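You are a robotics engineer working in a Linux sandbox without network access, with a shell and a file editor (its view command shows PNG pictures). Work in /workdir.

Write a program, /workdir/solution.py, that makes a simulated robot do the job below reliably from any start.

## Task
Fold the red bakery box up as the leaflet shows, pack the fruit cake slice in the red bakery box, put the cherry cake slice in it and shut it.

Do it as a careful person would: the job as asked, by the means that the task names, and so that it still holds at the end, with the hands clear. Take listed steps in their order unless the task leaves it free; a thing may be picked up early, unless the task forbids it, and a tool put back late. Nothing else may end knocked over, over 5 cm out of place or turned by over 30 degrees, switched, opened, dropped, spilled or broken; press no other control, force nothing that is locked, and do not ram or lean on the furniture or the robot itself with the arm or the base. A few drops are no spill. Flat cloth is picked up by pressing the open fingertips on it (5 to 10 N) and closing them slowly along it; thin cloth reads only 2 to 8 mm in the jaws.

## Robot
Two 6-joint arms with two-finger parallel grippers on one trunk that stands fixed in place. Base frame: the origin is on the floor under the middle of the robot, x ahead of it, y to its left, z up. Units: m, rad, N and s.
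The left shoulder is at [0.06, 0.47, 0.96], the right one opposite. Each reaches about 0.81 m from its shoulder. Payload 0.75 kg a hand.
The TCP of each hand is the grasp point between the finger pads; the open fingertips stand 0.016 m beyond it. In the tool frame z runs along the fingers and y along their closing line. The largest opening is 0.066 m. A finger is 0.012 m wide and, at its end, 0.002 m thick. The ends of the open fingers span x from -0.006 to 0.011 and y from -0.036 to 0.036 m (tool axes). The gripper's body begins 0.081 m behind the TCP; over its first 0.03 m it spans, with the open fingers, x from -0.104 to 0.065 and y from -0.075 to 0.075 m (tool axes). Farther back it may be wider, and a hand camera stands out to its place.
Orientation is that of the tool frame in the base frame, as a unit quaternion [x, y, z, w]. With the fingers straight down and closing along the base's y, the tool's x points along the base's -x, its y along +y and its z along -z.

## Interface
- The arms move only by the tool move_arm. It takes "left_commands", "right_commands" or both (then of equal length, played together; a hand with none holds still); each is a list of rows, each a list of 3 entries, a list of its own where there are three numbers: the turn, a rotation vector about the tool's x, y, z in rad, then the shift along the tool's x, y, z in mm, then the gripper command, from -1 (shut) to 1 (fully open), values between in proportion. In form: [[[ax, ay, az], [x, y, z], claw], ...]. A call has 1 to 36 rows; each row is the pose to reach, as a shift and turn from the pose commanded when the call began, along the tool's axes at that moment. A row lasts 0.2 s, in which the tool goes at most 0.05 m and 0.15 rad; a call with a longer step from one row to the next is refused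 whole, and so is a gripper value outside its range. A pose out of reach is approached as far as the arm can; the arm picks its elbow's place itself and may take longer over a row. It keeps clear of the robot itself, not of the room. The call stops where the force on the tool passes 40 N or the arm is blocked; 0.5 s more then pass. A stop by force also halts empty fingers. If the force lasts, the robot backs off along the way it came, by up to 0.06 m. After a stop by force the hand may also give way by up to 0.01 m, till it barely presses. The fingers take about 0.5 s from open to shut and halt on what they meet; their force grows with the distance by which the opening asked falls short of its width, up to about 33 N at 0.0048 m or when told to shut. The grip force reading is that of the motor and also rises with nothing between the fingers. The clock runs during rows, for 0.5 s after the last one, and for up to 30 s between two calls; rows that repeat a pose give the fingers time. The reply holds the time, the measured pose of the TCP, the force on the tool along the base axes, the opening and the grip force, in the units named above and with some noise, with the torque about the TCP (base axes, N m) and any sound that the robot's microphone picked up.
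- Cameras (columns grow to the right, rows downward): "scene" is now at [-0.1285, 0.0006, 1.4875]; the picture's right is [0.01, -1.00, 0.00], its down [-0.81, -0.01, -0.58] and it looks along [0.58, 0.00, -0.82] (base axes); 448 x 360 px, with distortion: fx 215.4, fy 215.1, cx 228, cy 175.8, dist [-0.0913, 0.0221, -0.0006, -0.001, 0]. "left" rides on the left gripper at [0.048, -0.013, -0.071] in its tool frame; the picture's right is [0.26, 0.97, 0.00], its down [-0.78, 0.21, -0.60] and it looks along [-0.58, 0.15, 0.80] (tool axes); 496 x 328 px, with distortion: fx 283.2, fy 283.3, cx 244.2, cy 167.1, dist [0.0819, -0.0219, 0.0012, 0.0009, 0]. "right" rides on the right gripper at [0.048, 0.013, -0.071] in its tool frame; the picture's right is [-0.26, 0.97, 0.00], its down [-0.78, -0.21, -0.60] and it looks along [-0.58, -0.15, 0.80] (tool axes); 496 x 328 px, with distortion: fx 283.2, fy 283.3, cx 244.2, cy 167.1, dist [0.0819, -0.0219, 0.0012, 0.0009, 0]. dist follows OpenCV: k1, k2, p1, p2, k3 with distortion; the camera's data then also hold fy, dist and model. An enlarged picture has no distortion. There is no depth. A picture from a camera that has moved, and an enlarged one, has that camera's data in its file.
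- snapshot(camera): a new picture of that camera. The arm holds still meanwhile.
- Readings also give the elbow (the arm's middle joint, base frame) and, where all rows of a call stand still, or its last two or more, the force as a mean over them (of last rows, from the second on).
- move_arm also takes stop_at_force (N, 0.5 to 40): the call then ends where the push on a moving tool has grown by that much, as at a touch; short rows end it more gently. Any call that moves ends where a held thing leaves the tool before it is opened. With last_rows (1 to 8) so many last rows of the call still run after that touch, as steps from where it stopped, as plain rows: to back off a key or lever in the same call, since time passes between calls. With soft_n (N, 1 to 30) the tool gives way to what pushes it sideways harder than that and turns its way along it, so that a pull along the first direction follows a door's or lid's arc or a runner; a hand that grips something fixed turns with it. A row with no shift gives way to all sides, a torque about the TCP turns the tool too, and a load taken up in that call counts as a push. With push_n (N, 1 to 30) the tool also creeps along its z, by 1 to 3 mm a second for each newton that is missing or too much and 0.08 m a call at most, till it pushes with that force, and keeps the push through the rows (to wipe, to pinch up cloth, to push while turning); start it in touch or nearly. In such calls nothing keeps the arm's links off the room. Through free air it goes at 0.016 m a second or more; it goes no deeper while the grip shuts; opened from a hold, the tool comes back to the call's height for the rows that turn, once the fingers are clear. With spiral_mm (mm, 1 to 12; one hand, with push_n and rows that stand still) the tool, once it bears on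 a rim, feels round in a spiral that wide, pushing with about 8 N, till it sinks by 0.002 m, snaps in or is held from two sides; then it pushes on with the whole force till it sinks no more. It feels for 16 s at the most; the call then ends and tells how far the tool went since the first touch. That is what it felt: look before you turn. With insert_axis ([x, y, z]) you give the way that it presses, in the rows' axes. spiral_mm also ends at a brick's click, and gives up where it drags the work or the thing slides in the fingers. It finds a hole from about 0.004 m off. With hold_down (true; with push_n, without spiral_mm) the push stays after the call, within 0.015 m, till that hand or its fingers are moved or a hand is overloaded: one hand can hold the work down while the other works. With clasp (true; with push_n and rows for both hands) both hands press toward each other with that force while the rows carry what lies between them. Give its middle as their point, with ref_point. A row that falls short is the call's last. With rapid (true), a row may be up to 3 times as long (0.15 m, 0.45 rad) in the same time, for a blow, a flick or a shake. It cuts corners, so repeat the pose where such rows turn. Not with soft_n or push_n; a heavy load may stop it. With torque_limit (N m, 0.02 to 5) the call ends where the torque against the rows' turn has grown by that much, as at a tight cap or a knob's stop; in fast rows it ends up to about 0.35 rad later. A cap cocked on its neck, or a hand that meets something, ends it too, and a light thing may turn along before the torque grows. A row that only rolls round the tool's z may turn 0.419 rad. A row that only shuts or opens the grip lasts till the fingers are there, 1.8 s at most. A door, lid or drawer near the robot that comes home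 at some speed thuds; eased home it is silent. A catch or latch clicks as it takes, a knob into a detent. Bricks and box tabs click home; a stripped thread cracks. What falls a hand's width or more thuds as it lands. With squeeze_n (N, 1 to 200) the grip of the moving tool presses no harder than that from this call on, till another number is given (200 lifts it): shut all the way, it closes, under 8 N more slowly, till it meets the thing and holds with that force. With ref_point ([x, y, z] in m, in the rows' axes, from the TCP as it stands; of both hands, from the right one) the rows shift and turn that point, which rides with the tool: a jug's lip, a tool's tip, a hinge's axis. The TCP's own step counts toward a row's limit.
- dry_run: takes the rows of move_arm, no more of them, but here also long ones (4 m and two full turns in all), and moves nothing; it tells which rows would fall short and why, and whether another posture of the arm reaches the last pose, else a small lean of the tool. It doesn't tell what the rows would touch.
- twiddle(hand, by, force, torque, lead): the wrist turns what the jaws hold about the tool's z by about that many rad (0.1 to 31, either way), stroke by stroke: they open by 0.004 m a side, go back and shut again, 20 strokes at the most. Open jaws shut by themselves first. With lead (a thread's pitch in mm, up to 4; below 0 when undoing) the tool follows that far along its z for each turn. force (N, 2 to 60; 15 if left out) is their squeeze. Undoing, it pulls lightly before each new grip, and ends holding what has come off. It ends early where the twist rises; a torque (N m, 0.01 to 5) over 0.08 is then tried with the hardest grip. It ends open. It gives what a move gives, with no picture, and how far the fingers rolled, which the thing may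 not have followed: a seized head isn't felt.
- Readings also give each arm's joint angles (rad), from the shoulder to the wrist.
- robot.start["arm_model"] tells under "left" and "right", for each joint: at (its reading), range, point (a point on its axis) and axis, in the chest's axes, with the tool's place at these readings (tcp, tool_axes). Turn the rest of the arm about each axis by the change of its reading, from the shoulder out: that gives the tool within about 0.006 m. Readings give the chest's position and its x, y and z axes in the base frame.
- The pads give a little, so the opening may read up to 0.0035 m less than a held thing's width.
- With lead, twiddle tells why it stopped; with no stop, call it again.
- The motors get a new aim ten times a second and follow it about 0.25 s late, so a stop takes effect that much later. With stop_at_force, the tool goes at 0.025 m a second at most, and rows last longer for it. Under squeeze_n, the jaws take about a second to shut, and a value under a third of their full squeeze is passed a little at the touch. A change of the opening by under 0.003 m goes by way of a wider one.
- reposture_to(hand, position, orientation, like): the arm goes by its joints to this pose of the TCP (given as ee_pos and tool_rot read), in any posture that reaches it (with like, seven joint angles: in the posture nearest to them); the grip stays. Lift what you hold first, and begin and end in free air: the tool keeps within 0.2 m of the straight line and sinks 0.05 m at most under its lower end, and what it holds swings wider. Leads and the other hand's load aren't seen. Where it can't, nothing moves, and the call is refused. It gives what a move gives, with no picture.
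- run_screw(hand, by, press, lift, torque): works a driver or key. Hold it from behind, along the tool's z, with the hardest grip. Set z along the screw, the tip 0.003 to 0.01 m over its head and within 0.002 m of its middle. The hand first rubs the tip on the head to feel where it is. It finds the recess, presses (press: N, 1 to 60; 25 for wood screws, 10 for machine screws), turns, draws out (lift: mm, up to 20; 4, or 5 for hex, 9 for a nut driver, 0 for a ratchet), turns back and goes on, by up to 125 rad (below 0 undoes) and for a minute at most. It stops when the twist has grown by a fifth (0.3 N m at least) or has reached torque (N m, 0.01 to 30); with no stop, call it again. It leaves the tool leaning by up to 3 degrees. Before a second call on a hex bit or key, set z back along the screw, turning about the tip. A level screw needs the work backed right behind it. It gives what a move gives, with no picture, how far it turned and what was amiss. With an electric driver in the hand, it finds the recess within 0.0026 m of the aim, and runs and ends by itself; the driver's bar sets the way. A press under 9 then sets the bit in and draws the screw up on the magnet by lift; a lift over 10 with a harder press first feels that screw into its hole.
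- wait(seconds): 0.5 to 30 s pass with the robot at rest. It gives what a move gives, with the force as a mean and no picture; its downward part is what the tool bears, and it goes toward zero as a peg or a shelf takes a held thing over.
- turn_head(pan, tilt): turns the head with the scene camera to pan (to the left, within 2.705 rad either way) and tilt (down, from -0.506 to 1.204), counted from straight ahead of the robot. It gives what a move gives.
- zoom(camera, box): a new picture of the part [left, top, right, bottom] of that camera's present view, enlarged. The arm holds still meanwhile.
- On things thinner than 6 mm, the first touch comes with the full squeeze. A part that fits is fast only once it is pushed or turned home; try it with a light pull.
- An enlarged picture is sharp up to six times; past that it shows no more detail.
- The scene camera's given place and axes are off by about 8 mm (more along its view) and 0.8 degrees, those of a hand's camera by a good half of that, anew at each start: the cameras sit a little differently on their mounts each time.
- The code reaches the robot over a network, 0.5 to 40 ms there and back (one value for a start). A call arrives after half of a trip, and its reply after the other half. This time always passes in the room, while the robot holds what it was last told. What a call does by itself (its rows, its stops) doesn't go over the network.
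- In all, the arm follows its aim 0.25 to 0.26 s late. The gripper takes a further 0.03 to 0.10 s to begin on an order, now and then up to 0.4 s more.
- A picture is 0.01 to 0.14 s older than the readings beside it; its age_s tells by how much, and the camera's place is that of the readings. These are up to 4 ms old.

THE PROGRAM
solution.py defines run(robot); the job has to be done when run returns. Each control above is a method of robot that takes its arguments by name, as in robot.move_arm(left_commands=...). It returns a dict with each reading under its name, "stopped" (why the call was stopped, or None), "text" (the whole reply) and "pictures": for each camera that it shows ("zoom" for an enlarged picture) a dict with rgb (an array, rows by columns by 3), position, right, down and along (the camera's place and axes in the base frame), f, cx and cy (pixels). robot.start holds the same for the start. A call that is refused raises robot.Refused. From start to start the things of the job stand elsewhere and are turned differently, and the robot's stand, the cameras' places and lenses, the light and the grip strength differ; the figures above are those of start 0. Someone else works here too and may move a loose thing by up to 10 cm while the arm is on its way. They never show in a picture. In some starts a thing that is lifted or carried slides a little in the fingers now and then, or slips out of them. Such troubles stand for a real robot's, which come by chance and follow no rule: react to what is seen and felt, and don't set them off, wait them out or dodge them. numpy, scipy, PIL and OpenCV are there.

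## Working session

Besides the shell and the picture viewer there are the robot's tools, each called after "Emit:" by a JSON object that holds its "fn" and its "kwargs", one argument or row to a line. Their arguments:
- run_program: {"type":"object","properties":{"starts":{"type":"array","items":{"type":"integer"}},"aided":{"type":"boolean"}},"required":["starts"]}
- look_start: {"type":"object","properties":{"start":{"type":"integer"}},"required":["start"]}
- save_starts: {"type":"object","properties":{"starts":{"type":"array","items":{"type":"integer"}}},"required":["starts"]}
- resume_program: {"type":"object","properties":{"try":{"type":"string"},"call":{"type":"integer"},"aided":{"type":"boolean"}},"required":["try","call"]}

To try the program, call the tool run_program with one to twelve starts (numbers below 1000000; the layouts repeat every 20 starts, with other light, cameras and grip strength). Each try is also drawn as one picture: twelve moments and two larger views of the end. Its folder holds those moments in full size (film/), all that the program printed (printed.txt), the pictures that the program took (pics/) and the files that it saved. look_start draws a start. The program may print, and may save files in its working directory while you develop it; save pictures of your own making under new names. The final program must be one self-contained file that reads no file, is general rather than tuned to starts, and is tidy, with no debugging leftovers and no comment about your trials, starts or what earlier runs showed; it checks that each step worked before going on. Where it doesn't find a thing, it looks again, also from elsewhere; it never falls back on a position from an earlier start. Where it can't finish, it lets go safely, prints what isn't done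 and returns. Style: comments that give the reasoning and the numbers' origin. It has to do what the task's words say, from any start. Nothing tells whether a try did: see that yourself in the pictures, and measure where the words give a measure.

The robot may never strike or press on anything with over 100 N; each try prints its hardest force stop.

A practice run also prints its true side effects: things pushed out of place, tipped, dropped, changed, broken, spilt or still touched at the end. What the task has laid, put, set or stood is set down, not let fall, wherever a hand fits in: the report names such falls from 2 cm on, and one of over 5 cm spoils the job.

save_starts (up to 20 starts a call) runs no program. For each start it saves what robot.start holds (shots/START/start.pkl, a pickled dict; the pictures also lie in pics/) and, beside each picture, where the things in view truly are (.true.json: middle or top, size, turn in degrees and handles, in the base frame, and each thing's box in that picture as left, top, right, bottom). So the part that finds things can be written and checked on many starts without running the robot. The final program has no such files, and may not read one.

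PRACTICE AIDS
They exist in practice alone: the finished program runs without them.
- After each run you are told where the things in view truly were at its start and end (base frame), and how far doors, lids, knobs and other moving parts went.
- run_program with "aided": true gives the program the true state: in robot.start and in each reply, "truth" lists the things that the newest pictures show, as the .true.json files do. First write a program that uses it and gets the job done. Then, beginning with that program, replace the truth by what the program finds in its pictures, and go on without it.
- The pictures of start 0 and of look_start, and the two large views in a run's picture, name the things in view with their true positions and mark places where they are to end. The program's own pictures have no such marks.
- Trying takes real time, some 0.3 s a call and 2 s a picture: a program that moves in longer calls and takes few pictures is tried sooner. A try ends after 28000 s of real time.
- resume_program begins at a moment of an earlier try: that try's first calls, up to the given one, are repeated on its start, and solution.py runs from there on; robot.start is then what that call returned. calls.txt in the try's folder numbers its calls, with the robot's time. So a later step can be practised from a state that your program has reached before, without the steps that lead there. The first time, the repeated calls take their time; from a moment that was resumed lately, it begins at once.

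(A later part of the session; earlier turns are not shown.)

```bash
cd /workdir; cat dev/core.py dev/plan.py
```

```text
HANDS=('left','right'); OTHER=dict(zip(HANDS,HANDS[::-1]))
I_BOX=slice(0,3); I_ANG=slice(3,17); I_SCENE=slice(17,23); I_ARM={'left':slice(23,45),'right':slice(45,67)}
ARM_SD=np.r_[.015,.02,.025,.045,.045,.045, 9,9,7, .008,.008,.008, .002,.004,.02,.02, 1.5,1.5,1.5,.009,.009,.009]
class World:
    def __init__(s,x,y,yaw):
        s.x=np.zeros(67); s.x[:3]=x,y,yaw
        s.P=np.diag(np.r_[10,10,.05,np.full(14,.3),[7,7,7,.011,.011,.011],ARM_SD,ARM_SD]**2); s.mount={}
    def box(s,x=None):
        x=s.x if x is None else x
        return Rz(x[2]),np.array([x[0]/1000,x[1]/1000,TABLE])
    def ang(s,x=None): return dict(zip(HINGES,(s.x if x is None else x)[I_ANG]))
    def expect(s,name,a=None,sd=5.):
        i=3+HINGES.index(name); s.P[i,:]=0; s.P[:,i]=0; s.P[i,i]=sd**2
        if a is not None: s.x[i]=a
    def shake(s,mm,rad=None):
        s.P[I_BOX,I_BOX]+=np.diag([mm,mm,mm/120 if rad is None else rad])**2
    def travelled(s,h,dq):
        i=np.arange(I_ARM[h].stop-6,I_ARM[h].stop); rho=np.exp(-dq/1.5)
        s.x[i]*=rho; s.P[i,:]*=rho; s.P[:,i]*=rho; s.P[i,i]+=(1-rho**2)*ARM_SD[-6:]**2
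    def true(s,h,q,x=None):
        a=(s.x if x is None else x)[I_ARM[h]]; g=grav(h,q); g[1:3]-=[5,3]
        p,R=fk(h,q+a[:6]+np.r_[0,a[12:16]*g[1:5],0])
        return p+(a[6:9]+a[16:19])/1000,rm(a[9:12]+a[19:22])@R
    def roughly(s,h,p,R):
        a=s.x[I_ARM[h]]
        return ik(h,p-(a[6:9]+a[16:19])/1000,rm(-a[9:12]-a[19:22])@R)-a[:6]
    def joints(s,h,p,R,near):
        q=s.roughly(h,p,R)
        if not np.abs(q-near).max()<1.5: q=near
        for k in range(8):
            tp,tR=s.true(h,q); e=np.r_[p-tp,rv(R@tR.T)*.2]
            if np.abs(e).max()<1e-4: return q
            J=jac(h,q)*np.array([1,1,1,.2,.2,.2])[:,None]; q=q+np.clip(np.linalg.solve(J.T@J+1e-6*np.eye(6),J.T@e),-.3,.3)
        return q if np.abs(e).max()<2e-3 else None
    def felt(s,h,q,point,z,sd=.7):
        """a point of the tool (mm) is known to be z mm above the table"""
        def height(x): p,R=s.true(h,q,x); return (p[2]-TABLE)*1000+R[2]@point
        e=np.sqrt(np.diag(s.P))*.01; z0=height(s.x); H=np.zeros(len(s.x))
        for j in np.arange(len(s.x))[I_ARM[h]]: H[j]=(height(s.x+np.eye(len(H))[j]*e[j])-z0)/e[j]
        v=H@s.P@H+sd**2; log('felt',h,round(z0-z,1),'sd',round(np.sqrt(v),1))
        if abs(z0-z)>3*np.sqrt(v)+2: return False
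        K=s.P@H/v; s.x=s.x+K*(z-z0); s.P=s.P-np.outer(K,K)*v
        return True
    def camera(s,name,c,q,x=None):
        x=s.x if x is None else x
        return cam_in(s.scene(c,x) if name=='scene' else s.hand_camera(name,c,q,x),*s.box(x))
    def scene(s,c,x=None):
        d=(s.x if x is None else x)[I_SCENE]; c={**c,**{k:np.array(c[k]) for k in ('position','right','down','along')}}
        return moved(c,np.r_[d[:3]/1000,d[3:]],c['position'])
    def hand_camera(s,h,c,q,x=None):
        p,R=s.true(h,q,x); return {**c,**cam_out(s.mount[h],R,p)}
    def fit(s,name,c,q=None,reaches=(12,8,5,3,3),commit=True):
        red=redness(c['rgb']); bad=finger_mask(c['rgb']); c0=s.camera(name,c,q); R0_=cam_R(c0)
        def par(x):
            k=s.camera(name,c,q,x); return np.r_[k['position']-c0['position'],rv(cam_R(k)@R0_.T)*100,x[I_ANG]]
        sd=np.sqrt(np.diag(s.P)); H=np.zeros((20,67)); H[6:,I_ANG]=np.eye(14); p0=par(s.x)
        for j in np.r_[np.arange(67)[I_BOX],np.arange(67)[I_SCENE if name=='scene' else I_ARM[name]]]:
            x=s.x.copy(); x[j]+=sd[j]*.01; H[:,j]=(par(x)-p0)/(sd[j]*.01)
        S=H@s.P@H.T+1e-6*np.eye(20); L=np.linalg.cholesky(S); K=s.P@H.T@np.linalg.inv(L).T; z=np.zeros(20)
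        for reach in reaches:
            x=s.x+K@z; cc=s.camera(name,c,q,x); a=s.ang(x); i,uv,n,side=find_edges(cc,a,red,bad,reach)
            if len(i)<8: return None
            def res(d):
                k=moved(cc,np.r_[d[:3],d[3:6]/100],cc['position']); b={m:a[m]+d[6+j] for j,m in enumerate(HINGES)}
                return ((project(k,edge_points(b,k['position'],EDGES[i],side)[0])-uv)*n).sum(1)
            r=res(np.zeros(20)); J=np.column_stack([(res(e*.02)-r)/.02 for e in np.eye(20)])@L; d=np.zeros(20)
            for k in range(8):
                e=r+J@d; sc=max(.8,reach/2*.8**k); w=1/(1+(e/sc)**2)**2/(2*sc)**2
                A=J.T@(J*w[:,None])+np.eye(20); d=-np.linalg.solve(A,J.T@(w*r)+z)
            z=z+d
        good=np.abs(r+J@d)<1.5; x=s.x+K@z
        info=dict(n=len(i),inl=int(good.sum()),z=float(np.linalg.norm(z)),seen={m:int((good&(EDGES[i,0]==j)).sum()) for j,m in enumerate(NAMES)},x=x,P=s.P-K@(np.eye(20)-np.linalg.inv(A))@K.T)
        if commit: s.x,s.P=info['x'],info['P']
        return info

def friction(h,q):
    g=grav(h,q)
    return np.array([0,2+3*g[1],4,14*g[3],6*g[4],0])/1000,np.array([2.5,8+1.65*abs(g[1]),8,2.5,3.5,2.5])/1000
STIFF=np.array([125,450,400,30,100,30.])
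class Stuck(Exception): pass
class Rig:
    def __init__(s,robot,world):
        s.robot=robot; s.w=world; s.plan=Planner(world); s.r=robot.start; s.cmd={}; s.q={}; s.dir={h:np.zeros(6) for h in HANDS}; s.claw={h:1. for h in HANDS}; s.sounds=[]; s.aimq={}; s.goal={}; s.last={}; s.holder=None; s.load={h:np.zeros(3) for h in HANDS}; s.calls=0; s.scene={k:v for k,v in robot.start['pictures']['scene'].items() if k!='rgb'}
        for h in HANDS: s.q[h]=s.read(h); s.cmd[h]=fk(h,s.q[h]-friction(h,s.q[h])[0])
    def read(s,h):
        q=qread(s.r,h); p,R=meas(s.r,h); fp,fR=fk(h,q); J=jac(h,q); W=np.diag([1/.0002]*3+[1/.002]*3)**2
        return q+np.linalg.solve(J.T@W@J+np.eye(6)/.001**2,J.T@W@np.r_[p-fp,rv(R@fR.T)])
    def took(s,r):
        s.r=r; s.calls+=1
        for h in HANDS:
            q=s.read(h); s.w.travelled(h,np.linalg.norm(q-s.q[h])); s.q[h]=q
        for l in r['text'].split('\n'):
            if any(k in l for k in ('sound','click','thud','heard')): s.sounds.append(l); log('SOUND',l)
            if 'out of reach' in l or 'would meet' in l or l.startswith('stopped'): log('!!',l)
    def pose(s,h):
        """true fingertip pose in the box frame (mm)"""
        p,R=s.w.true(h,s.q[h]); Rb,tb=s.w.box()
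        return Rb.T@(p+R@TIP/1000-tb)*1000,Rb.T@R
    def solve(s,h,p,R,near=None):
        Rb,tb=s.w.box(); R=Rb@R; q=s.w.joints(h,tb+(Rb@p-R@TIP)/1000,R,s.q[h] if near is None else near)
        if q is None or (q<QLO+.02).any() or (q>QHI-.02).any() or q[2]<.3: raise Stuck(f'{h} hand cannot reach {p} {q}')
        return q
    def jump(s,h,q):
        p,R=fk(h,q-friction(h,q)[0]); q0=s.q[h]
        r=s.robot.reposture_to(hand=h,position=p.tolist(),orientation=Rot.from_matrix(R).as_quat().tolist(),like=q7(h,q))
        s.cmd[h]=(p,R); s.dir[h]=np.zeros(6); s.took(r); s.aimq[h]=q; s.goal.pop(h,None); s.load[h]=np.zeros(3)
    def play(s,paths,still=None,**opt):
        """paths: hand -> list of (joints, claw)"""
        n=max(map(len,paths.values())); C={}; s.last={}
        for h,path in paths.items():
            path=path+[path[-1]]*(n-len(path)); C[h]=[]; last=s.aimq.get(h,s.q[h])
            for i,(q,claw,F) in enumerate(path):
                bend=jac(h,q)[:3].T@(s.w.box()[0]@F)/STIFF; s.load[h]=F
                if still and still[i][0]>0: bend[1]=max(bend[1],0)
                q=q+bend
                s.dir[h]=np.clip(s.dir[h]+(q-last)/.002,-1,1); last=q; sag,fr=friction(h,q)
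                if still: s.dir[h][1:3]=still[i]
                C[h].append((*fk(h,q-sag+fr*s.dir[h]),claw))
            s.aimq[h]=last
        seq={h:[] for h in C}; prev={h:(*s.cmd[h],s.claw[h]) for h in C}
        for i in range(n):
            k=int(max(max(np.linalg.norm(C[h][i][0]-prev[h][0])/.048,np.linalg.norm(rv(C[h][i][1]@prev[h][1].T))/.145) for h in C))+1
            for h in C:
                (p0,Ra,_),(p1,Rb,g)=prev[h],C[h][i]; prev[h]=C[h][i]
                seq[h]+=[(p0+(p1-p0)*(j+1)/k,rm(rv(Rb@Ra.T)*(j+1)/k)@Ra,g) for j in range(k)]
        for i in range(0,len(seq[h]),36):
            kw={}
            for h in seq:
                p0,Ra=s.cmd[h]; part=seq[h][i:i+36]
                kw[h+'_commands']=[[rv(Ra.T@R).tolist(),(Ra.T@(p-p0)*1000).tolist(),float(g)] for p,R,g in part]
                s.cmd[h]=part[-1][:2]; s.claw[h]=part[-1][2]
            s.took(s.robot.move_arm(**kw,**opt))
            if s.r['stopped'] or 'out of reach' in s.r['text']:
                for h in HANDS: s.jump(h,s.q[h])
                s.press=0
                return False
        return True
    def path(s,h,points,step=12.,turn=.1):
        """points: (p,R,claw) in the box frame; straight lines between them"""
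        p0,Ra=s.goal.get(h) or s.pose(h); q=s.q[h]; g0=s.claw[h]; F0=s.load[h]; out=[]
        for p,R,g,F in points:
            p=np.asarray(p,float); R=Ra if R is None else R; g=g0 if g is None else g; w=rv(R@Ra.T); F=np.zeros(3) if F is None else np.array(F,float)
            k=int(max(np.linalg.norm(p-p0)/step,np.linalg.norm(w)/turn,np.linalg.norm(F-F0)/6))+1
            for t in (np.arange(k)+1)/k:
                q=s.solve(h,p0+(p-p0)*t,rm(w*t)@Ra,q); out.append((q,g0+(g-g0)*t,F0+(F-F0)*t))
            p0,Ra,g0,F0=p,R,g,F
        s.goal[h]=(p0,Ra)
        return out
    def go(s,h,*points,step=12.,turn=.1,**opt):
        return s.play({h:s.path(h,[(tuple(p)+(None,)*3)[:4] for p in points],step,turn)},**opt)
    def follow(s,ways,step=20.,turn=.13,**opt):
        """ways: hand -> waypoints; the hands pass their waypoints together"""
        paths={h:[] for h in ways}
        for pts in zip(*ways.values()):
            pts={h:(w.p,w.R,w.claw,w.F) for h,w in zip(ways,pts)}; k=max(s.steps(h,pt,step,turn) for h,pt in pts.items())
            for h,pt in pts.items(): paths[h]+=s.leg(h,pt,k,paths[h][-1][0] if paths[h] else s.q[h])
        return s.play(paths,**opt)
    def creep(s,h,q,steps,shoulder,**opt):
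        """steps: (shift of the tip from joints q, force, claw); the elbow stays still, the shoulder goes down (1) or up (-1)"""
        Rb=s.w.box()[0]; path=[]; w=np.array([1,shoulder<0,0,.3,1,0]); n=2+(shoulder<0); q=q+[0,s.sunk*(shoulder>0),0,0,0,0]
        def tip(q): p,R=fk(h,q); return p+R@TIP/1000
        p0=tip(q)
        for d,F,claw in steps:
            for k in range(3):
                _,_,ax,pt=chain(h,q); q=q+w*(np.linalg.pinv(np.cross(ax,tip(q)-pt).T[:n]*w)@(p0+Rb@d/1000-tip(q))[:n])
            path.append((q,claw,np.array(F,float)))
        s.goal.pop(h,None)
        return s.play({h:path},[(shoulder,0)]*len(path),**opt)
    def start(s,h): return (*(s.goal.get(h) or s.pose(h)),s.claw[h],s.load[h])[:4] if h not in s.last else s.last[h]
    def steps(s,h,pt,step,turn):
        p0,Ra,g0,F0=s.start(h); p,R,g,F=pt; F=np.zeros(3) if F is None else F
        return int(max(np.linalg.norm(p-p0)/step,np.linalg.norm(rv(R@Ra.T))/turn,np.linalg.norm(F-F0)/8))+1
    def leg(s,h,pt,k,q):
        p0,Ra,g0,F0=s.start(h); p,R,g,F=pt; F=np.zeros(3) if F is None else np.array(F,float); w=rv(R@Ra.T); out=[]
        for t in (np.arange(k)+1)/k:
            q=s.solve(h,p0+(p-p0)*t,rm(w*t)@Ra,q); out.append((q,g0+(g-g0)*t,F0+(F-F0)*t))
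        s.last[h]=(p,R,g,F); s.goal[h]=(p,R)
        return out
    def travel(s,goals):
        """goals: hand -> (joints, claw), through free air"""
        P=s.plan; now={h:(s.aimq.get(h,s.q[h]),s.claw[h]) for h in HANDS}; other=dict(zip(HANDS,HANDS[::-1])); hs=list(goals)
        orders=[[(h,goals[h]) for h in o] for o in (hs,hs[::-1])]
        orders+=[[(o[1][0],(HOME[o[1][0]],o[1][1][1]))]+o for o in orders if len(o)==2]
        for order in orders:
            at=dict(now); legs=[]
            for h,(q,claw) in order:
                qs=P.route(h,at[h][0],q,(at[h][1],claw),P.spheres(other[h],*at[other[h]]))
                if qs is None: break
                legs.append({h:[(x,claw,np.zeros(3)) for x in qs[1:]]}); at[h]=(q,claw)
            else: break
        else: raise Stuck('no free way for the arms')
        if len(legs)==2:
            both={**legs[0],**legs[1]}; n=max(map(len,both.values()))
            if all(between(*[P.spheres(h,*v[min(i,len(v)-1)][:2]) for h,v in both.items()])>20 for i in range(n)): legs=[both]
        for leg in legs:
            for h in leg: s.goal.pop(h,None)
            if not s.play(leg): raise Stuck('an arm was stopped on its way')
    def ready(s,*opts):
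        s.travel({o.h:(s.solve(o.h,o.ways[0].p,o.ways[0].R,o.qs[0]),o.ways[0].claw) for o in opts})
    def touched(s,h,z,claw=-1):
        R=s.pose(h)[1]; P=finger_points(width(claw)); return s.w.felt(h,s.q[h],TIP+P[np.argmin(P@R[2])],z)
    def grip(s,h,claw,**opt):
        s.took(s.robot.move_arm(**{h+'_commands':[[[0,0,0],[0,0,0],claw]]},**opt)); s.claw[h]=claw
    def calibrate(s,h,c,r):
        p,R=meas(r,h); m,x,ok=fit_mount(cam_in(c,R,p),r[h+'_grip_width']*1000)
        s.w.mount[h]={k:m[k] for k in ('position','right','down','along')}; return ok
    def zoom_scene(s,at,half):
        u,v=project(s.w.camera('scene',s.scene,None),at); u=np.clip(u,half,447-half); v=np.clip(v,half*.8,359-half*.8)
        return s.picture(s.robot.zoom(camera='scene',box=[int(u-half),int(v-half*.8),int(u+half),int(v+half*.8)]),'zoom')
    def picture(s,r,name): return r['pictures'][name]
    def snapshot(s,name): return s.picture(s.robot.snapshot(camera=name),name)
    def fit(s,name,c,**kw): return s.w.fit(name,c,s.q.get(name),**kw)
    def look(s,name,mount=False,**kw):
        c=s.zoom_scene([0,50,20],65) if name=='scene' else s.snapshot(name)
        if mount: log('mount',s.calibrate(name,c,s.r))
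        return s.fit(name,c,**kw)
TIP=np.array([TIPX,0,TIPZ])
def aim(az,tilt,roll=0.):
    """tool pointing down, leaning by tilt towards azimuth az; roll 0: fingers close across the lean, camera underneath"""
    a=np.radians(az); t=np.radians(tilt); d=np.array([np.cos(a),np.sin(a),0])
    return frame(d*np.sin(t)+[0,0,-np.cos(t)],[-d[1],d[0],0])@Rz(np.radians(roll))
from itertools import product, islice, repeat
from collections import namedtuple
from scipy.spatial.distance import cdist
Way=namedtuple('Way','p R claw F ang touch moved',defaults=(None,None,None,(),None))
UPV=np.array([0,0,1.])
def _halfplanes(poly):
    p=np.array(poly,float); e=np.roll(p,-1,0)-p; n=np.c_[e[:,1],-e[:,0]]/np.linalg.norm(e,axis=1)[:,None]
    n*=np.sign(((p-p.mean(0))*n).sum(1))[:,None]
    return n.T,(p*n).sum(1)
RIMS={n:_halfplanes(PANELS[n][3]) for n in NAMES}
_FR={}
def frames(ang):
    key=tuple(round(ang.get(n,0),1) for n in HINGES)
    if key not in _FR: _FR[key]=panel_frames(ang)
    return _FR[key]
def width(claw): return 33+33*claw
def claw_for(w): return w/33-1
_FS={}
def hand_spheres(claw):
    k=round(width(claw))
    if k not in _FS:
        S=np.vstack([finger_spheres(k),BODY]); S[:,:3]-=TIP; _FS[k]=S
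    return _FS[k]
NF=len(finger_spheres(0))
def finger_points(w):
    u=np.arange(0,64,2.)
    return np.vstack([np.c_[x,s*(w/2+y),-u] for s in (1,-1) for x in (5+.2*u,-5-.35*u) for y in (.1*u,1.85+.42*u)])
SHUT=finger_points(0)
def on_panel(ang,name,x,y,z=0.):
    R,t=frames(ang)[name]; return R@[x,y,z]+t
def touching(ang,name,x,y,R,pts=SHUT):
    """tip place at which the fingers just touch the outer face of a panel"""
    Q,t=frames(ang)[name]; q=pts@(Q.T@R).T+[x,y,0]; n,d=RIMS[name]; q=q[(q[:,:2]@n-d).max(1)<0]
    return Q@[x,y,-CARD/2-(q[:,2].max() if len(q) else 0)]+t
def orientations(tilts=(0,12,24,36,46),azs=range(0,360,30),rolls=range(0,360,30)):
    return [aim(a,t,r-a) for t in tilts for a in (azs if t else [0]) for r in rolls]
def tilt_of(R): return np.degrees(np.arccos(np.clip(-R[2,2],-1,1)))
HOME={'left':np.array([-.25,-.2,1.65,0,1.55,0]),'right':np.array([.25,-.2,1.65,0,1.55,0])}
KEY=np.array([(-2,54,-81,16),(-2,-54,-81,16),(0,0,-115,28),(-86,0,-108,20),(54,0,-78,19),(0,0,-175,28),(0,0,-40,12)],float)-[*TIP,0]
def outline(ang): return edge_points(ang,UPV*500)[0]
class Plans:
    def __init__(s,plans):
        groups={}
        for plan in plans: groups.setdefault(len(plan[1]),[]).append(plan)
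        s.groups=[(g,np.array([[w.p for w in ways] for _,ways in g]),np.array([[w.R for w in ways] for _,ways in g])) for g in groups.values()]
class Option:
    def __init__(s,cost,h,ways,qs,keys): s.cost,s.h,s.ways,s.qs,s.keys,s.S,s.gap=cost,h,ways,qs,keys,None,99.
def between(S,T): return (cdist(S[:,:3],T[:,:3])-S[:,3:]-T[:,3]).min()
class Planner:
    def __init__(s,world): s.w=world; s.blocks={}; s.table=None
    def spheres(s,h,q,claw,p=None,R=None):
        Rb,tb=s.w.box()
        if p is None:
            p,R=s.w.true(h,q); p=Rb.T@(p+R@TIP/1000-tb)*1000; R=Rb.T@R
        H=hand_spheres(claw); e=Rb.T@(SH[h]+Rz(q[0])@Ry(q[1])@[.06,0,.3]-tb)*1000; w=p-R[:,2]*216
        return np.vstack([np.c_[H[:,:3]@R.T+p,H[:,3]],np.c_[w+np.outer(np.linspace(.1,1,8),e-w),np.full(8,30.)]])
    def on_table(s,P): return -(P[:,:2]@s.table[0]-s.table[1]).max()
    def distance(s,name,P):
        (N,d),top,lean=s.blocks[name]; out=(P[:,:2]@N-d).max(1)+lean*P[:,2]; over=P[:,2]-top
        return np.hypot(np.maximum(out,0),np.maximum(over,0))+np.minimum(np.maximum(out,over),0)
    def room(s,pose,rim):
        """clearance of the card's outline with the box at that place"""
        P=rim@Rz(pose[2]).T+[*pose[:2],0]; high=P[P[:,2]>60]
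        return min([s.distance(n,P).min() for n in s.blocks]+[high[:,0].min(initial=999)-195,s.on_table(pose[None])-70])
    def gap(s,S,ang,touch=(),moved=None,why=False):
        """least clearance (mm); fingers may touch what is named in touch"""
        Rb,tb=s.w.box(); B=S[:,:3]@Rb.T+tb*1000; r=S[:,3]; G={}
        G['trunk']=(np.hypot(np.maximum(B[:,0]-180,0),np.maximum(B[:,2]-833,0))-r).min()-12
        G['table']=(S[NF:,2]-r[NF:]).min()
        if 'table' not in touch: G['table']=min(G['table'],(S[:NF,2]-r[:NF]).min()+6)
        elif s.table is not None and S[:NF,2].min()<10: G['edge']=s.on_table(B[:NF][S[:NF,2]<10])-5
        for name in s.blocks:
            k=NF if name in touch else 0; G[name]=(s.distance(name,B[k:]-UPV*TABLE*1000)-r[k:]).min()
        C=S[:,:3] if moved is None else (S[:,:3]-[*moved[:2],0])@Rz(moved[2])
        for n,(R,t) in frames(ang).items():
            if R[2,2]>.9999 and t[2]<2: continue
            q=(C-t)@R; N,d=RIMS[n]; g=np.hypot(np.maximum((q[:,:2]@N-d).max(1),0),q[:,2])-CARD/2-r
            G[n]=g[NF:].min() if n in touch else min(g[NF:].min(),g[:NF].min()+3)
        return min((v,k) for k,v in G.items()) if why else min(G.values())
    def options(s,hands,plans,eyes=1.):
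        """plans: (cost, ways); returns those within an arm's reach, the best first"""
        out=[]; Rb,tb=s.w.box(); rim=outline(s.w.ang())[::4]
        for (group,P,R),h in product((plans if isinstance(plans,Plans) else Plans(plans)).groups,hands):
            Q=s.w.roughly(h,tb+(P-R@TIP)@Rb.T/1000,Rb@R)
            ok=((Q>np.maximum(QLO+.12,[-9,-9,.5,-2.3,.25,-9]))&(Q<np.minimum(QHI-.12,[9,9,9,2.3,9,9]))).all((1,2))&(np.abs(np.diff(Q,axis=1)).max((1,2))<2.2)
            cost=np.array([c for c,_ in group])+4*np.maximum(0,.85-Q[...,2].min(1))+3*np.maximum(0,.6-Q[...,4].min(1))+.3*np.abs(Q[...,3]).max(1)+.12*np.abs(Q[...,5]).max(1)
            for i in np.flatnonzero(ok):
                if eyes and h in s.w.mount:
                    m=s.w.mount[h]; V=(rim-P[i,1])@R[i,1]+TIP-m['position']; z=V@m['along']; x,y=V@m['right']/z,V@m['down']/z
                    cost[i]+=eyes*2*np.exp(-(np.minimum(1,150/np.abs(z))*((z>30)&(np.abs(x)<.8)&(y>-.55)&(y<.25))).sum()/10)
                out.append(Option(cost[i],h,group[i][1],Q[i],KEY[:,:3]@R[i].transpose(0,2,1)+P[i][:,None]))
        return sorted(out,key=lambda o:o.cost)
    def clear(s,o):
        """whether an option keeps clear of the room and the box; a narrow passage adds to its cost"""
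        if o.S is None:
            o.S=[]
            for w,q in zip(o.ways[::-1],o.qs[::-1]):
                o.S.insert(0,s.spheres(o.h,q,w.claw,w.p,w.R)); o.gap=min(o.gap,s.gap(o.S[0],w.ang,w.touch,w.moved))
                if o.gap<3: break
            o.cost+=.25*max(0,14-o.gap)
        return o.gap>=3
    def best(s,A,keep=12):
        return sorted(islice(filter(s.clear,A),keep),key=lambda o:o.cost)
    def pair(s,A,B,together=False,least=8.,limit=7.,upto=None):
        """the best two options of different hands that keep clear of each other; the second one stands still unless they move together"""
        best=None; crowd=lambda gap:.12*np.maximum(0,25-gap)
        for h in HANDS:
            others=[b for b in B if b.h!=h]
            if not others: continue
            keys=np.array([b.keys if together else b.keys[-1:] for b in others]); costs=np.array([b.cost for b in others])
            for a in A:
                if a.h!=h or a.cost+costs.min()>limit or not s.clear(a): continue
                J=np.flatnonzero(a.cost+costs<limit)
                if not len(J): continue
                rough=np.min([cdist(keys[J,k*together].reshape(-1,3),at).reshape(len(J),len(KEY),-1)-KEY[:,3:]-KEY[:,3] for k,at in enumerate(a.keys[:upto])],axis=(0,2,3))
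                bound=np.where(rough>least+6,a.cost+costs[J]+crowd(rough-8),np.inf); tries=0
                for j in np.argsort(bound):
                    b=others[J[j]]
                    if bound[j]>=limit or tries>12: break
                    if not s.clear(b): costs[J[j]]=np.inf; continue
                    tries+=1; gap=min(between(S,T) for S,T in zip(a.S[:upto],b.S if together else repeat(b.S[-1]))); cost=a.cost+b.cost+crowd(gap)
                    if gap>=least and cost<limit: best,limit,s.apart=(a,b),cost-.1,gap
        if not best: raise Stuck(f'no room for both hands ({len(A)}, {len(B)} options)')
        s.cost=limit; log2('pair cost %.1f gap %.0f'%(limit,s.apart),[(o.h,float(round(o.cost,1)),round(o.gap),describe(o.ways[1].R),o.ways[2].p.round().tolist()) for o in best],len(A),len(B))
        return best
    def line(s,h,qs):
        out=[qs[0]]
        for a,b in zip(qs,qs[1:]):
            (p,R),(p1,R1)=fk(h,a),fk(h,b); k=int(max(np.linalg.norm(p1-p)/.04,np.linalg.norm(rv(R1@R.T))/.135,np.abs(b-a).max()/.15))+1
            out+=[a+(b-a)*(i+1)/k for i in range(k)]
        return out
    def route(s,h,a,b,claws,other):
        ang=s.w.ang()
        def up(q,d):
            p,R=fk(h,q); r=ik(h,p+UPV*d,R)
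            return r if np.abs(r-q).max()<.9 and r[2]>.45 and r[4]>.2 and (np.abs(r)<QHI-.05)[3:].all() else q-[0,d/.45,0,0,0,0]
        def out(q):
            p,R=fk(h,q); r=ik(h,p-R[:,2]*.04,R)
            return r if np.abs(r-q).max()<.6 else q
        def gap(q,claw):
            S=s.spheres(h,q,claw); return min(s.gap(S,ang),between(S,other)-5)
        ends=gap(a,claws[0]),gap(b,claws[1])
        if between(s.spheres(h,b,claws[1]),other)<6: return None
        vias=[[],[up(b,.06)]]+[[up(a,d),up(b,d)] for d in (.06,.12,.2)]+[[up(a,d),HOME[h]-[0,e,0,0,0,0],up(b,d)] for e in (0,.3) for d in (.08,.2)]+[[out(a),up(out(a),d),up(out(b),d),out(b)] for d in (.06,.15)]
        for margin,via in product((20,8,0),vias):
            qs=s.line(h,[a]+via+[b]); n=len(qs)
            if all(min(gap(q,c) for c in set(claws[i>4:]))>min(margin,ends[0]-2+4*i,ends[1]-2+4*(n-1-i)) for i,q in list(enumerate(qs))[1:-1]): return qs
def describe(R):
    az=np.degrees(np.arctan2(R[1,2],R[0,2])); t=tilt_of(R); M=aim(az,t).T@R
    return int(round(az)),int(round(t)),int(round(np.degrees(np.arctan2(M[1,0],M[0,0]))))
```

```bash
cd /workdir; cat dev/see.py dev/steps.py
```

```text
class Plan:
    """a picture redrawn as seen from above, true to scale at one height; columns run along the base's x, rows along its y (mm)"""
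    def __init__(s,c,low,high,res,z=0.):
        s.c,s.low,s.res,s.z=c,np.array(low,float),res,z; s.eye=np.asarray(c['position'])*1000-[0,0,TABLE*1000]
        s.xy=np.stack(np.meshgrid(*[np.arange(a,b,res) for a,b in zip(low,high)]),-1); P=np.dstack([s.xy/1000,np.full(s.xy.shape[:2],TABLE+z/1000)])
        g=project(c,P).astype(np.float32); g[(P-c['position'])@np.asarray(c['along'])<.02]=-9
        rgb=cv2.remap(cv2.GaussianBlur(c['rgb'].astype(np.float32),(0,0),.6),g[...,0],g[...,1],cv2.INTER_LINEAR)+1
        k=(s.eye[2]-93)/(s.eye[2]-z); rgb[s.eye[0]+(s.xy[...,0]-s.eye[0])*k<186]=1
        top=rgb.max(2); plain=(top<1.35*rgb.min(2))&(top>15); plain&=top>.7*np.percentile(top[plain],75) if plain.any() else False
        s.rgb=rgb/(np.median(rgb[plain],0) if plain.any() else np.percentile(top,90))
        r,g,b=s.rgb.transpose(2,0,1); s.level=s.rgb.max(2); s.tint=1-s.rgb.min(2)/s.level; s.hue=(g-b)/np.maximum(r-b,.02)
        s.red=(s.tint>.33)&(s.hue<.24)&(r>g)&(s.level>.25); s.dark=(s.level<.62)&(s.tint<.25)
    def pixels(s,P):
        """where points (mm, base x and y, height over the table) show"""
        return (s.eye[:2]+(P[...,:2]-s.eye[:2])*(s.eye[2]-s.z)/(s.eye[2]-P[...,2:])-s.low)/s.res
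    def fill(s,polygons):
        m=np.zeros(s.red.shape,np.uint8)
        for P in polygons: cv2.fillConvexPoly(m,cv2.convexHull(np.round(s.pixels(P)*16).astype(np.int32)),1,shift=4)
        return m
    def disc(s,mm): k=2*int(round(mm/s.res))+1; return cv2.getStructuringElement(cv2.MORPH_ELLIPSE,(k,k))
    def grow(s,m,mm): return (cv2.dilate if mm>0 else cv2.erode)(m.astype(np.uint8),s.disc(abs(mm)))>0
    def match(s,evidence,polygons,near,turns,ring=12.):
        """the place (x, y, turn) where a shape covers most evidence and has least around it, and the share of the shape that is borne out"""
        best=(-np.inf,); E=evidence.astype(np.float32)
        for turn in turns:
            px=[s.pixels(P@Rz(turn).T+[*near[:2],0]) for P in polygons]; low=np.floor(np.vstack(px).min(0)-ring/s.res-2); w,h=(np.vstack(px).max(0)-low+ring/s.res+3).astype(int)
            T=np.zeros((h,w),np.uint8)
            for p in px: cv2.fillConvexPoly(T,cv2.convexHull(np.round((p-low)*16).astype(np.int32)),1,shift=4)
            rim=s.grow(T,ring)&(T==0); padded=cv2.copyMakeBorder(E,h//2,h//2,w//2,w//2,cv2.BORDER_CONSTANT,value=0)
            score=cv2.matchTemplate(padded,(T-rim*min(1.5,T.sum()/rim.sum())).astype(np.float32),cv2.TM_CCORR); _,v,_,(i,j)=cv2.minMaxLoc(score)
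            if v>best[0]:
                under=padded[j:j+h,i:i+w][T>0]; lift=(s.eye[2]-np.vstack(polygons)[:,2].mean())/(s.eye[2]-s.z)
                best=v,np.r_[near[:2]+([i-w//2,j-h//2]-low)*s.res*lift,turn],(under>0).mean(),(under<0).mean()
        return best[1:]
def card_polygons(ang):
    return [np.c_[PANELS[n][3],np.zeros(len(PANELS[n][3]))]@R.T+t for n,(R,t) in frames(ang).items()]
def cuboid(size,z): return [np.array(list(product((-.5,.5),(-.5,.5),(0,1))))*size+[0,0,z]]
BOARD=(130,190,10); SLICE=(100,48,20)
def placed(polygons,pose): return [P@Rz(pose[2]).T+[*pose[:2],0] for P in polygons]
def search(V,evidence,polygons,near,span,step):
    pose,*_=V.match(evidence,polygons,near,near[2]+np.radians(np.arange(-span,span+1,step)))
    return V.match(evidence,polygons,pose,pose[2]+np.radians(np.linspace(-.7,.7,7)*step))
def see_box(V,ang,near,span):
    return search(V,V.red*1.-(~V.red&~V.dark),card_polygons(ang),near,span,6)
def see_board(V):
    warm=(V.tint>.25)&(V.hue>.24); grey=(V.tint<.15)&~V.dark
    return search(V,warm*1.-grey,cuboid(BOARD,0),np.array([500,-150,0.]),90,10)
def hull(V,mask): return cv2.approxPolyDP(cv2.convexHull(V.xy[mask].astype(np.float32)),3,True)[:,0].astype(float)
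def part_with(mask,seed):
    n,lab=cv2.connectedComponents(mask.astype(np.uint8))
    return lab==np.bincount(lab[seed&mask]).argmax()
def see_table(V,known):
    return hull(V,part_with(V.grow(V.grow((V.tint<.15)&(V.level>.72)|V.grow(known,8)&~V.dark,-32),32),known))
def see_leaflet(V,known):
    printed=V.grow(V.grow(V.red&~V.grow(known,14),-4),4)
    if printed.sum()*V.res**2<800: return None
    paper=V.grow(V.grow((V.level>1.22)&(V.tint<.3)|(V.rgb[...,2]>1.08*V.rgb[...,0])&(V.level>1),-4),4)&V.grow(printed,70)&~V.grow(known,8)
    return hull(V,part_with(V.grow(printed,70),printed)&(paper|V.grow(printed,25)))
SPRING=28.
def family(name): return (name,)+tuple(m for n in HINGES if PANELS[n][0]==name for m in family(n))
def bent(ang,name,a): return {**ang,'top':a/2,'inner':a/2} if name=='inner' else {**ang,name:a}
def push_plans(name,xy,states,rest,touch=()):
    """the fingertip pushes on the outer face of an upright panel"""
    def W(R,a,back=0.,out=0.): return Way(touching(a,name,*xy,R)-frames(a)[name][0][:,2]*back-R[:,2]*out,R,-1,None,a,(name,)+touch)
    for R in orientations((0,12,22,30,37,44)):
        lean=[frames(a)[name][0][:,2]@R[:,2] for a in (states[0],states[-1])]
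        if lean[0]>-.8 and lean[1]>-.45:
            yield 2*max(0,.2-lean[1])+tilt_of(R)/40,[W(R,states[0],14,60),W(R,states[0],12)]+[W(R,a) for a in states]+[W(R,rest,8),W(R,rest,12,55)]
def pinch_plans(name,xy,inward,states,slants,open_mm=30.,touch=()):
    """the fingers pinch a panel at xy and turn with it through the given states"""
    g=claw_for(open_mm)
    for slant in slants:
        for flip in (1,-1):
            T=frame(Rz(np.radians(slant))@[*inward,0],[0,0,flip])
            def W(a,claw,out=0.): R=frames(a)[name][0]@T; return Way(on_panel(a,name,*xy)-R[:,2]*out,R,claw,None,a,(name,)+touch)
            yield abs(slant)/40,[W(states[0],g,65),W(states[0],g)]+[W(a,-1) for a in states]+[W(states[-1],g),W(states[-1],g,50)]
def hold_plans(spots,states,walls=()):
    """shut fingers press on the floor of the box, or the jaws take one of its walls"""
    for R in orientations():
        z=CARD-(SHUT@R.T)[:,2].min()
        for cost,(x,y) in spots:
            p=np.array([x,y,z]); yield cost+tilt_of(R)/40,[Way(p-R[:,2]*out,R,-1,None,states[0],('table',)) for out in (70,12)]+[Way(p,R,-1,None,a,('table',)) for a in states]
    for cost,ways in wall_grips(states[0],walls): yield cost,ways+[ways[2]._replace(ang=a) for a in states[1:]]
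def wall_grips(ang,walls):
    for name,along,slant,flip in product(walls,(0,-12,12,-25,25,-50,50),range(-50,51,10),(1,-1)):
        p,n=(np.array([along,-70.6,29]),[0,flip,0]) if name=='front' else (np.array([76.5*(1 if name=='sideR' else -1),along,27]),[flip,0,0])
        R=frame(-UPV,n)@Ry(np.radians(slant)); g=claw_for(36); touch=(name,'top','inner','fearL','fearR') if name=='front' else (name,)
        yield .1+abs(slant)/40+abs(along)/150,[Way(p+(UPV*55 if name=='front' else -R[:,2]*65),R,g,None,ang,touch),Way(p,R,g,None,ang,touch),Way(p,R,-1,None,ang,touch)]
def standing(ang): return tuple(n for n in SIDES if ang[n]>70)+('front',)*int(ang['inner']>80)
SIDES=('sideR','sideL')
def roll_plans(ang,xs=(0,)):
    """one finger rolls the inner wall over and down while the other backs the front wall from outside"""
    rel=ang['top']+ang['inner']; st=lambda f,r:{**bent(ang,'inner',r),'front':f}; touch=('table','front','top','inner','fearL','fearR')
    for x in xs:
        for slant in (-30,-20,-10,0,10,20,30):
            for flip in (1,-1):
                def W(a,lean,w=None,back=0.,up=0.,push=0.):
                    R=Rx(np.radians(lean))@Ry(-np.radians(slant))@frame([0,0,-1],[0,flip,0]); y=R[:,1]*flip; L=on_panel(a,'inner',x,-176,-CARD/2)+[0,-back,up]
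                    w=(L[1]+75.5)/y[1] if w is None else w
                    return Way(L-y*w/2,R,claw_for(w),-UPV*push,a,touch)
                a0=st(ang['front'],rel); end=st(90,180)
                yield abs(slant)/30+abs(x)/30,[W(a0,20,54,22,50),W(a0,20,54,*((18,0) if ang['front']+rel<120 else (0,18))),W(st(80,rel+10),20,54,2),W(st(90,max(65,rel+18)),20,54,push=2),W(st(90,max(100,rel+24)),20,push=5),W(st(90,125),18,push=6),W(st(90,145),12,push=6),W(st(90,162),3,push=6),W(end,0,push=4),W(end,0,30,-10),W(end,0,30,-10,55)]
def span(a,b,n): return [{k:a.get(k,0)+(b.get(k,0)-a.get(k,0))*t for k in {*a,*b}} for t in np.linspace(0,1,n)]
BASE_SPOTS=[(0,(0,0)),(.2,(35,0)),(.2,(-35,0)),(.2,(0,35)),(.2,(0,-35))]+[(.4,(x,y)) for x in (-38,38) for y in (-38,38)]
def bear(s,opts,press):
    F={o.h:press for o in opts}; s.press=press
    for k in range(3):
        s.follow({o.h:[o.ways[2]._replace(F=-UPV*F[o.h])] for o in opts})
        for o in opts: tr(s,f'held {F[o.h]:.0f}',o.h)
        short={h:press-s.r[h+'_ft_force'][2] for h in F}
        if max(short.values())<3: break
        F={h:F[h]+np.clip(short[h]*1.2,-5,10) for h in F}
    for o in opts: s.touched(o.h,CARD)
    return F
def move_plans(ang,goal):
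    """the box is led by a standing wall; while it is flat, a fingertip slides it"""
    def along(w,t,turn): return w._replace(p=Rz(goal[2]*t)@w.p+[*goal[:2]*t,0],R=Rz(turn*t)@w.R,moved=goal*t)
    for cost,ways in wall_grips(ang,standing(ang)):
        yield cost,ways+[along(ways[2],t,goal[2]) for t in (.33,.67,1)]+[along(w,1,goal[2]) for w in ways[1::-1]]
    if not standing(ang):
        for cost,ways in hold_plans([(0,(0,30)),(.2,(0,0))],[ang]):
            yield cost,ways+[along(ways[2],t,0) for t in (.33,.67,1)]+[along(w,1,0) for w in ways[1::-1]]
def relative(pose,to): return np.r_[Rz(-pose[2])[:2,:2]@(to[:2]-pose[:2]),to[2]-pose[2]]
def move_box(s,a):
    let_go(s); h=a.h; W=a.ways; s.travel({h:(s.solve(h,W[0].p,W[0].R,a.qs[0]),W[0].claw),OTHER[h]:(HOME[OTHER[h]],1)}); s.look(h); s.follow({h:W[1:2]})
    if W[2].touch[0]=='table': F=-UPV*bear(s,[a],15)[h]+unit(W[5].p-W[2].p)*5
    else: s.grip(h,-1); F=UPV*0
    p0,R0_=s.pose(h); s.follow({h:[w._replace(F=F) for w in W[3:6]]},step=12,turn=.08); tr(s,f'led {W[5].p}',h); p1,R1=s.pose(h); s.follow({h:W[6:]})
    turn=rv(R1@R0_.T)[2]*(W[2].touch[0]!='table'); x=s.w.x
    x[:2]+=(Rz(x[2])@(p1-Rz(turn)@p0))[:2]; x[2]+=turn; s.w.shake(6,.05); s.goal.clear(); find_box(s); s.look(h); tr(s,f'moved {x[:2]} {np.degrees(x[2]):.0f}')
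def scene_plan(s,half=85):
    c=s.zoom_scene([0,50,20],half)
    return c,Plan(s.w.scene(c),s.w.x[:2]-360,s.w.x[:2]+420,2.5)
def find_box(s,span=24):
    c,V=scene_plan(s); pose,seen,missing=see_box(V,s.w.ang(),s.w.x[:3],span); d=relative(s.w.x[:3],pose); log('box off',d*[1,1,57.3],round(seen,2),round(missing,2))
    if np.linalg.norm(d*[1,1,150])>8: s.w.x[:3]=pose; s.w.shake(6,.03); s.goal.clear()
    s.fit('scene',c,reaches=(8,5,3,3))
def let_go(s):
    if s.holder:
        o=s.holder; s.holder=None; s.follow({o.h:[o.ways[2],o.ways[1],o.ways[0]]})
def places(s,ideal,rims):
    """places for the box with a free way to them, the nearest to the ideal one first"""
    P=s.plan; here=s.w.x[:3].copy(); now=outline(s.w.ang())[::2]; least=min(5,P.room(here,now)-3); tried=[]
    grid=np.array(list(product(range(310,480,10),range(0,240,10),np.radians(np.arange(-20,61,6)) if standing(s.w.ang()) else [here[2]])))
    for pose in grid[np.argsort(np.linalg.norm((grid-[*ideal[:2],np.radians(ideal[2])])*[1,1,150],axis=1))]:
        if all(np.linalg.norm((pose-p)*[1,1,150])>24 for p in tried) and P.room(pose,rims)>10 and all(P.room(here+(pose-here)*t,now)>least for t in (.2,.4,.6,.8)):
            tried.append(pose); yield pose
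def arrange(s,choose,states,ideal,good=3.):
    """choose() gives the hands' parts and their cost; the box is moved first where that is clearly better"""
    P=s.plan; rims=np.vstack([outline(a)[::2] for a in states])
    def rate(pose):
        here=s.w.x[:3].copy(); s.w.x[:3]=pose
        try: return choose()
        except Stuck: return np.inf,None
        finally: s.w.x[:3]=here
    for attempt in range(4):
        here=s.w.x[:3].copy(); cost,parts=rate(here) if P.room(here,rims)>3 or len(states)<2 else (np.inf,None); best=cost-.7,None
        if cost<good+attempt: return parts
        for pose in islice(places(s,ideal,rims),12):
            c=rate(pose)[0]
            if c<best[0]:
                lead=P.best(P.options(HANDS,move_plans(s.w.ang(),relative(here,pose)),.5))
                if lead: best=c,lead[0],pose
            if best[0]<good-.3 and best[1]: break
        if not best[1]: break
        log('arrange %.1f -> %.1f'%(cost,best[0]),best[2]*[1,1,57.3],best[1].h,round(best[1].cost,1)); move_box(s,best[1]); parts=None
    parts=parts or rate(s.w.x[:3].copy())[1]
    if not parts: raise Stuck('no place for the box at which both hands reach it')
    return parts
def prepare(s,plans,ideal,press=15.,spots=BASE_SPOTS,hands=HANDS,walls=None,good=3.,held=None):
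    """chooses the working hand and the holding one, holds the box down and brings the worker to its first waypoint"""
    P=s.plan; plans=list(plans); st=[x.ang for x in plans[0][1]]; st=st[:held and held+1]; st=[st[0],st[len(st)//2],st[-3],st[-1]]; walls=standing(st[0]) if walls is None else walls
    plans=Plans(plans); holds=Plans(hold_plans(spots,st,walls)); here=s.w.x[:3].copy()
    def choose():
        A=P.options(hands,plans); B=P.options({OTHER[a.h] for a in A},holds,0); o=s.holder
        if o and np.array_equal(s.w.x[:3],here) and (o.ways[2].touch[0] in walls or any(np.abs(o.ways[2].p[:2]-x).max()<1 for _,x in spots)):
            B=P.options([o.h],[(-1.,o.ways[:2]+[o.ways[2]._replace(ang=x) for x in st])],0)+B
        pair=P.pair(A,B,upto=held and held+1); return P.cost,pair
    a,b=arrange(s,choose,st,ideal,good); o=s.holder; log('do',[(o.h,float(round(o.cost,1)),round(o.gap),describe(o.ways[1].R),o.ways[2].p.round().tolist()) for o in (a,b)],round(P.cost,1))
    if o and b.ways[1] is o.ways[1]: s.ready(a)
    else: let_go(s); s.ready(a,b); s.look(a.h); s.look(b.h)
    if s.holder is None or s.press==0:
        if b.ways[2].touch[0]=='table': s.follow({b.h:[b.ways[1]]}); bear(s,[b],press)
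        else: s.follow({b.h:[b.ways[1]]}); s.grip(b.h,-1); s.follow({b.h:[b.ways[2]._replace(F=-UPV*8)]}); s.press=8; tr(s,'pinched',b.h)
        s.holder=b; s.w.shake(3,.02)
    s.look(a.h)
    return a
def done(s,a):
    for n,v in a.ways[-1].ang.items():
        if v!=a.ways[0].ang[n]: s.w.expect(n,v,12.)
    s.w.shake(5,.03); sync(s); s.look(a.h,reaches=(25,15,8,5,3,3))
def do(s,a,i,j,**k):
    ok=s.follow({a.h:a.ways[i:j]},**k); tr(s,f'{i}:{j} aim {a.ways[i:j][-1].p}',a.h); return ok
def shift_box(s,v): s.w.x[:2]+=(Rz(s.w.x[2])@v)[:2]
def land(s,h,way):
    free=s.r[h+'_ft_force'][2]
    for k in range(1,6):
        s.follow({h:[way._replace(p=way.p-UPV*1.8*k)]},step=5)
        if s.r[h+'_ft_force'][2]>max(free,3)+3: break
    s.touched(h,0,way.claw)
def simple(s,plans,**k):
    a=prepare(s,plans,**k); do(s,a,1,2); do(s,a,2,-2); do(s,a,-2,None); done(s,a)
def fold(s,name,top):
    a=s.w.ang(); return span(a,{**a,name:top},6),{**a,name:top-SPRING}
def survey(s):
    def views(h,spot):
        for R in orientations((0,15,30)):
            m=s.w.mount[h]; ray=R@unit(m['along']-.15*m['down'])
            if ray[2]<-.75: p=np.array([*spot,0])-ray*230-R@(m['position']-TIP); yield tilt_of(R)/30,[Way(p,R,1,None,s.w.ang())]*3
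    for k,spots in enumerate((((20,90),(0,-70)),((60,-20),(-60,-30)))):
        A,B=s.plan.pair(*[s.plan.options([h],views(h,x),0) for h,x in zip(HANDS,spots)],True,40)
        s.ready(A,B)
        for h in HANDS: s.look(h,reaches=(35,25,15,8,5,3,3) if k==0 else (15,8,5,3,3),mount=k==0)
    s.look('scene',reaches=(20,12,8,5,3,3))
def see_room(s,c):
    V=Plan(s.w.scene(c),(200,-520),(860,640),4.); board=see_board(V)[0]; P=s.plan
    known=V.fill(placed(card_polygons(s.w.ang()),s.w.x[:3])+placed(cuboid((*BOARD[:2],30),0),board))>0
    P.table=_halfplanes(see_table(V,known)); leaflet=see_leaflet(V,known); s.board=board
    flat=lambda size:_halfplanes(placed(cuboid(size,0),board)[0][[0,2,6,4],:2])
    P.blocks={'board':(flat(BOARD),10,0),'slices':(flat((108,146,0)),30,0)}
    if leaflet is not None: P.blocks['leaflet']=(_halfplanes(leaflet),300,.25)
```

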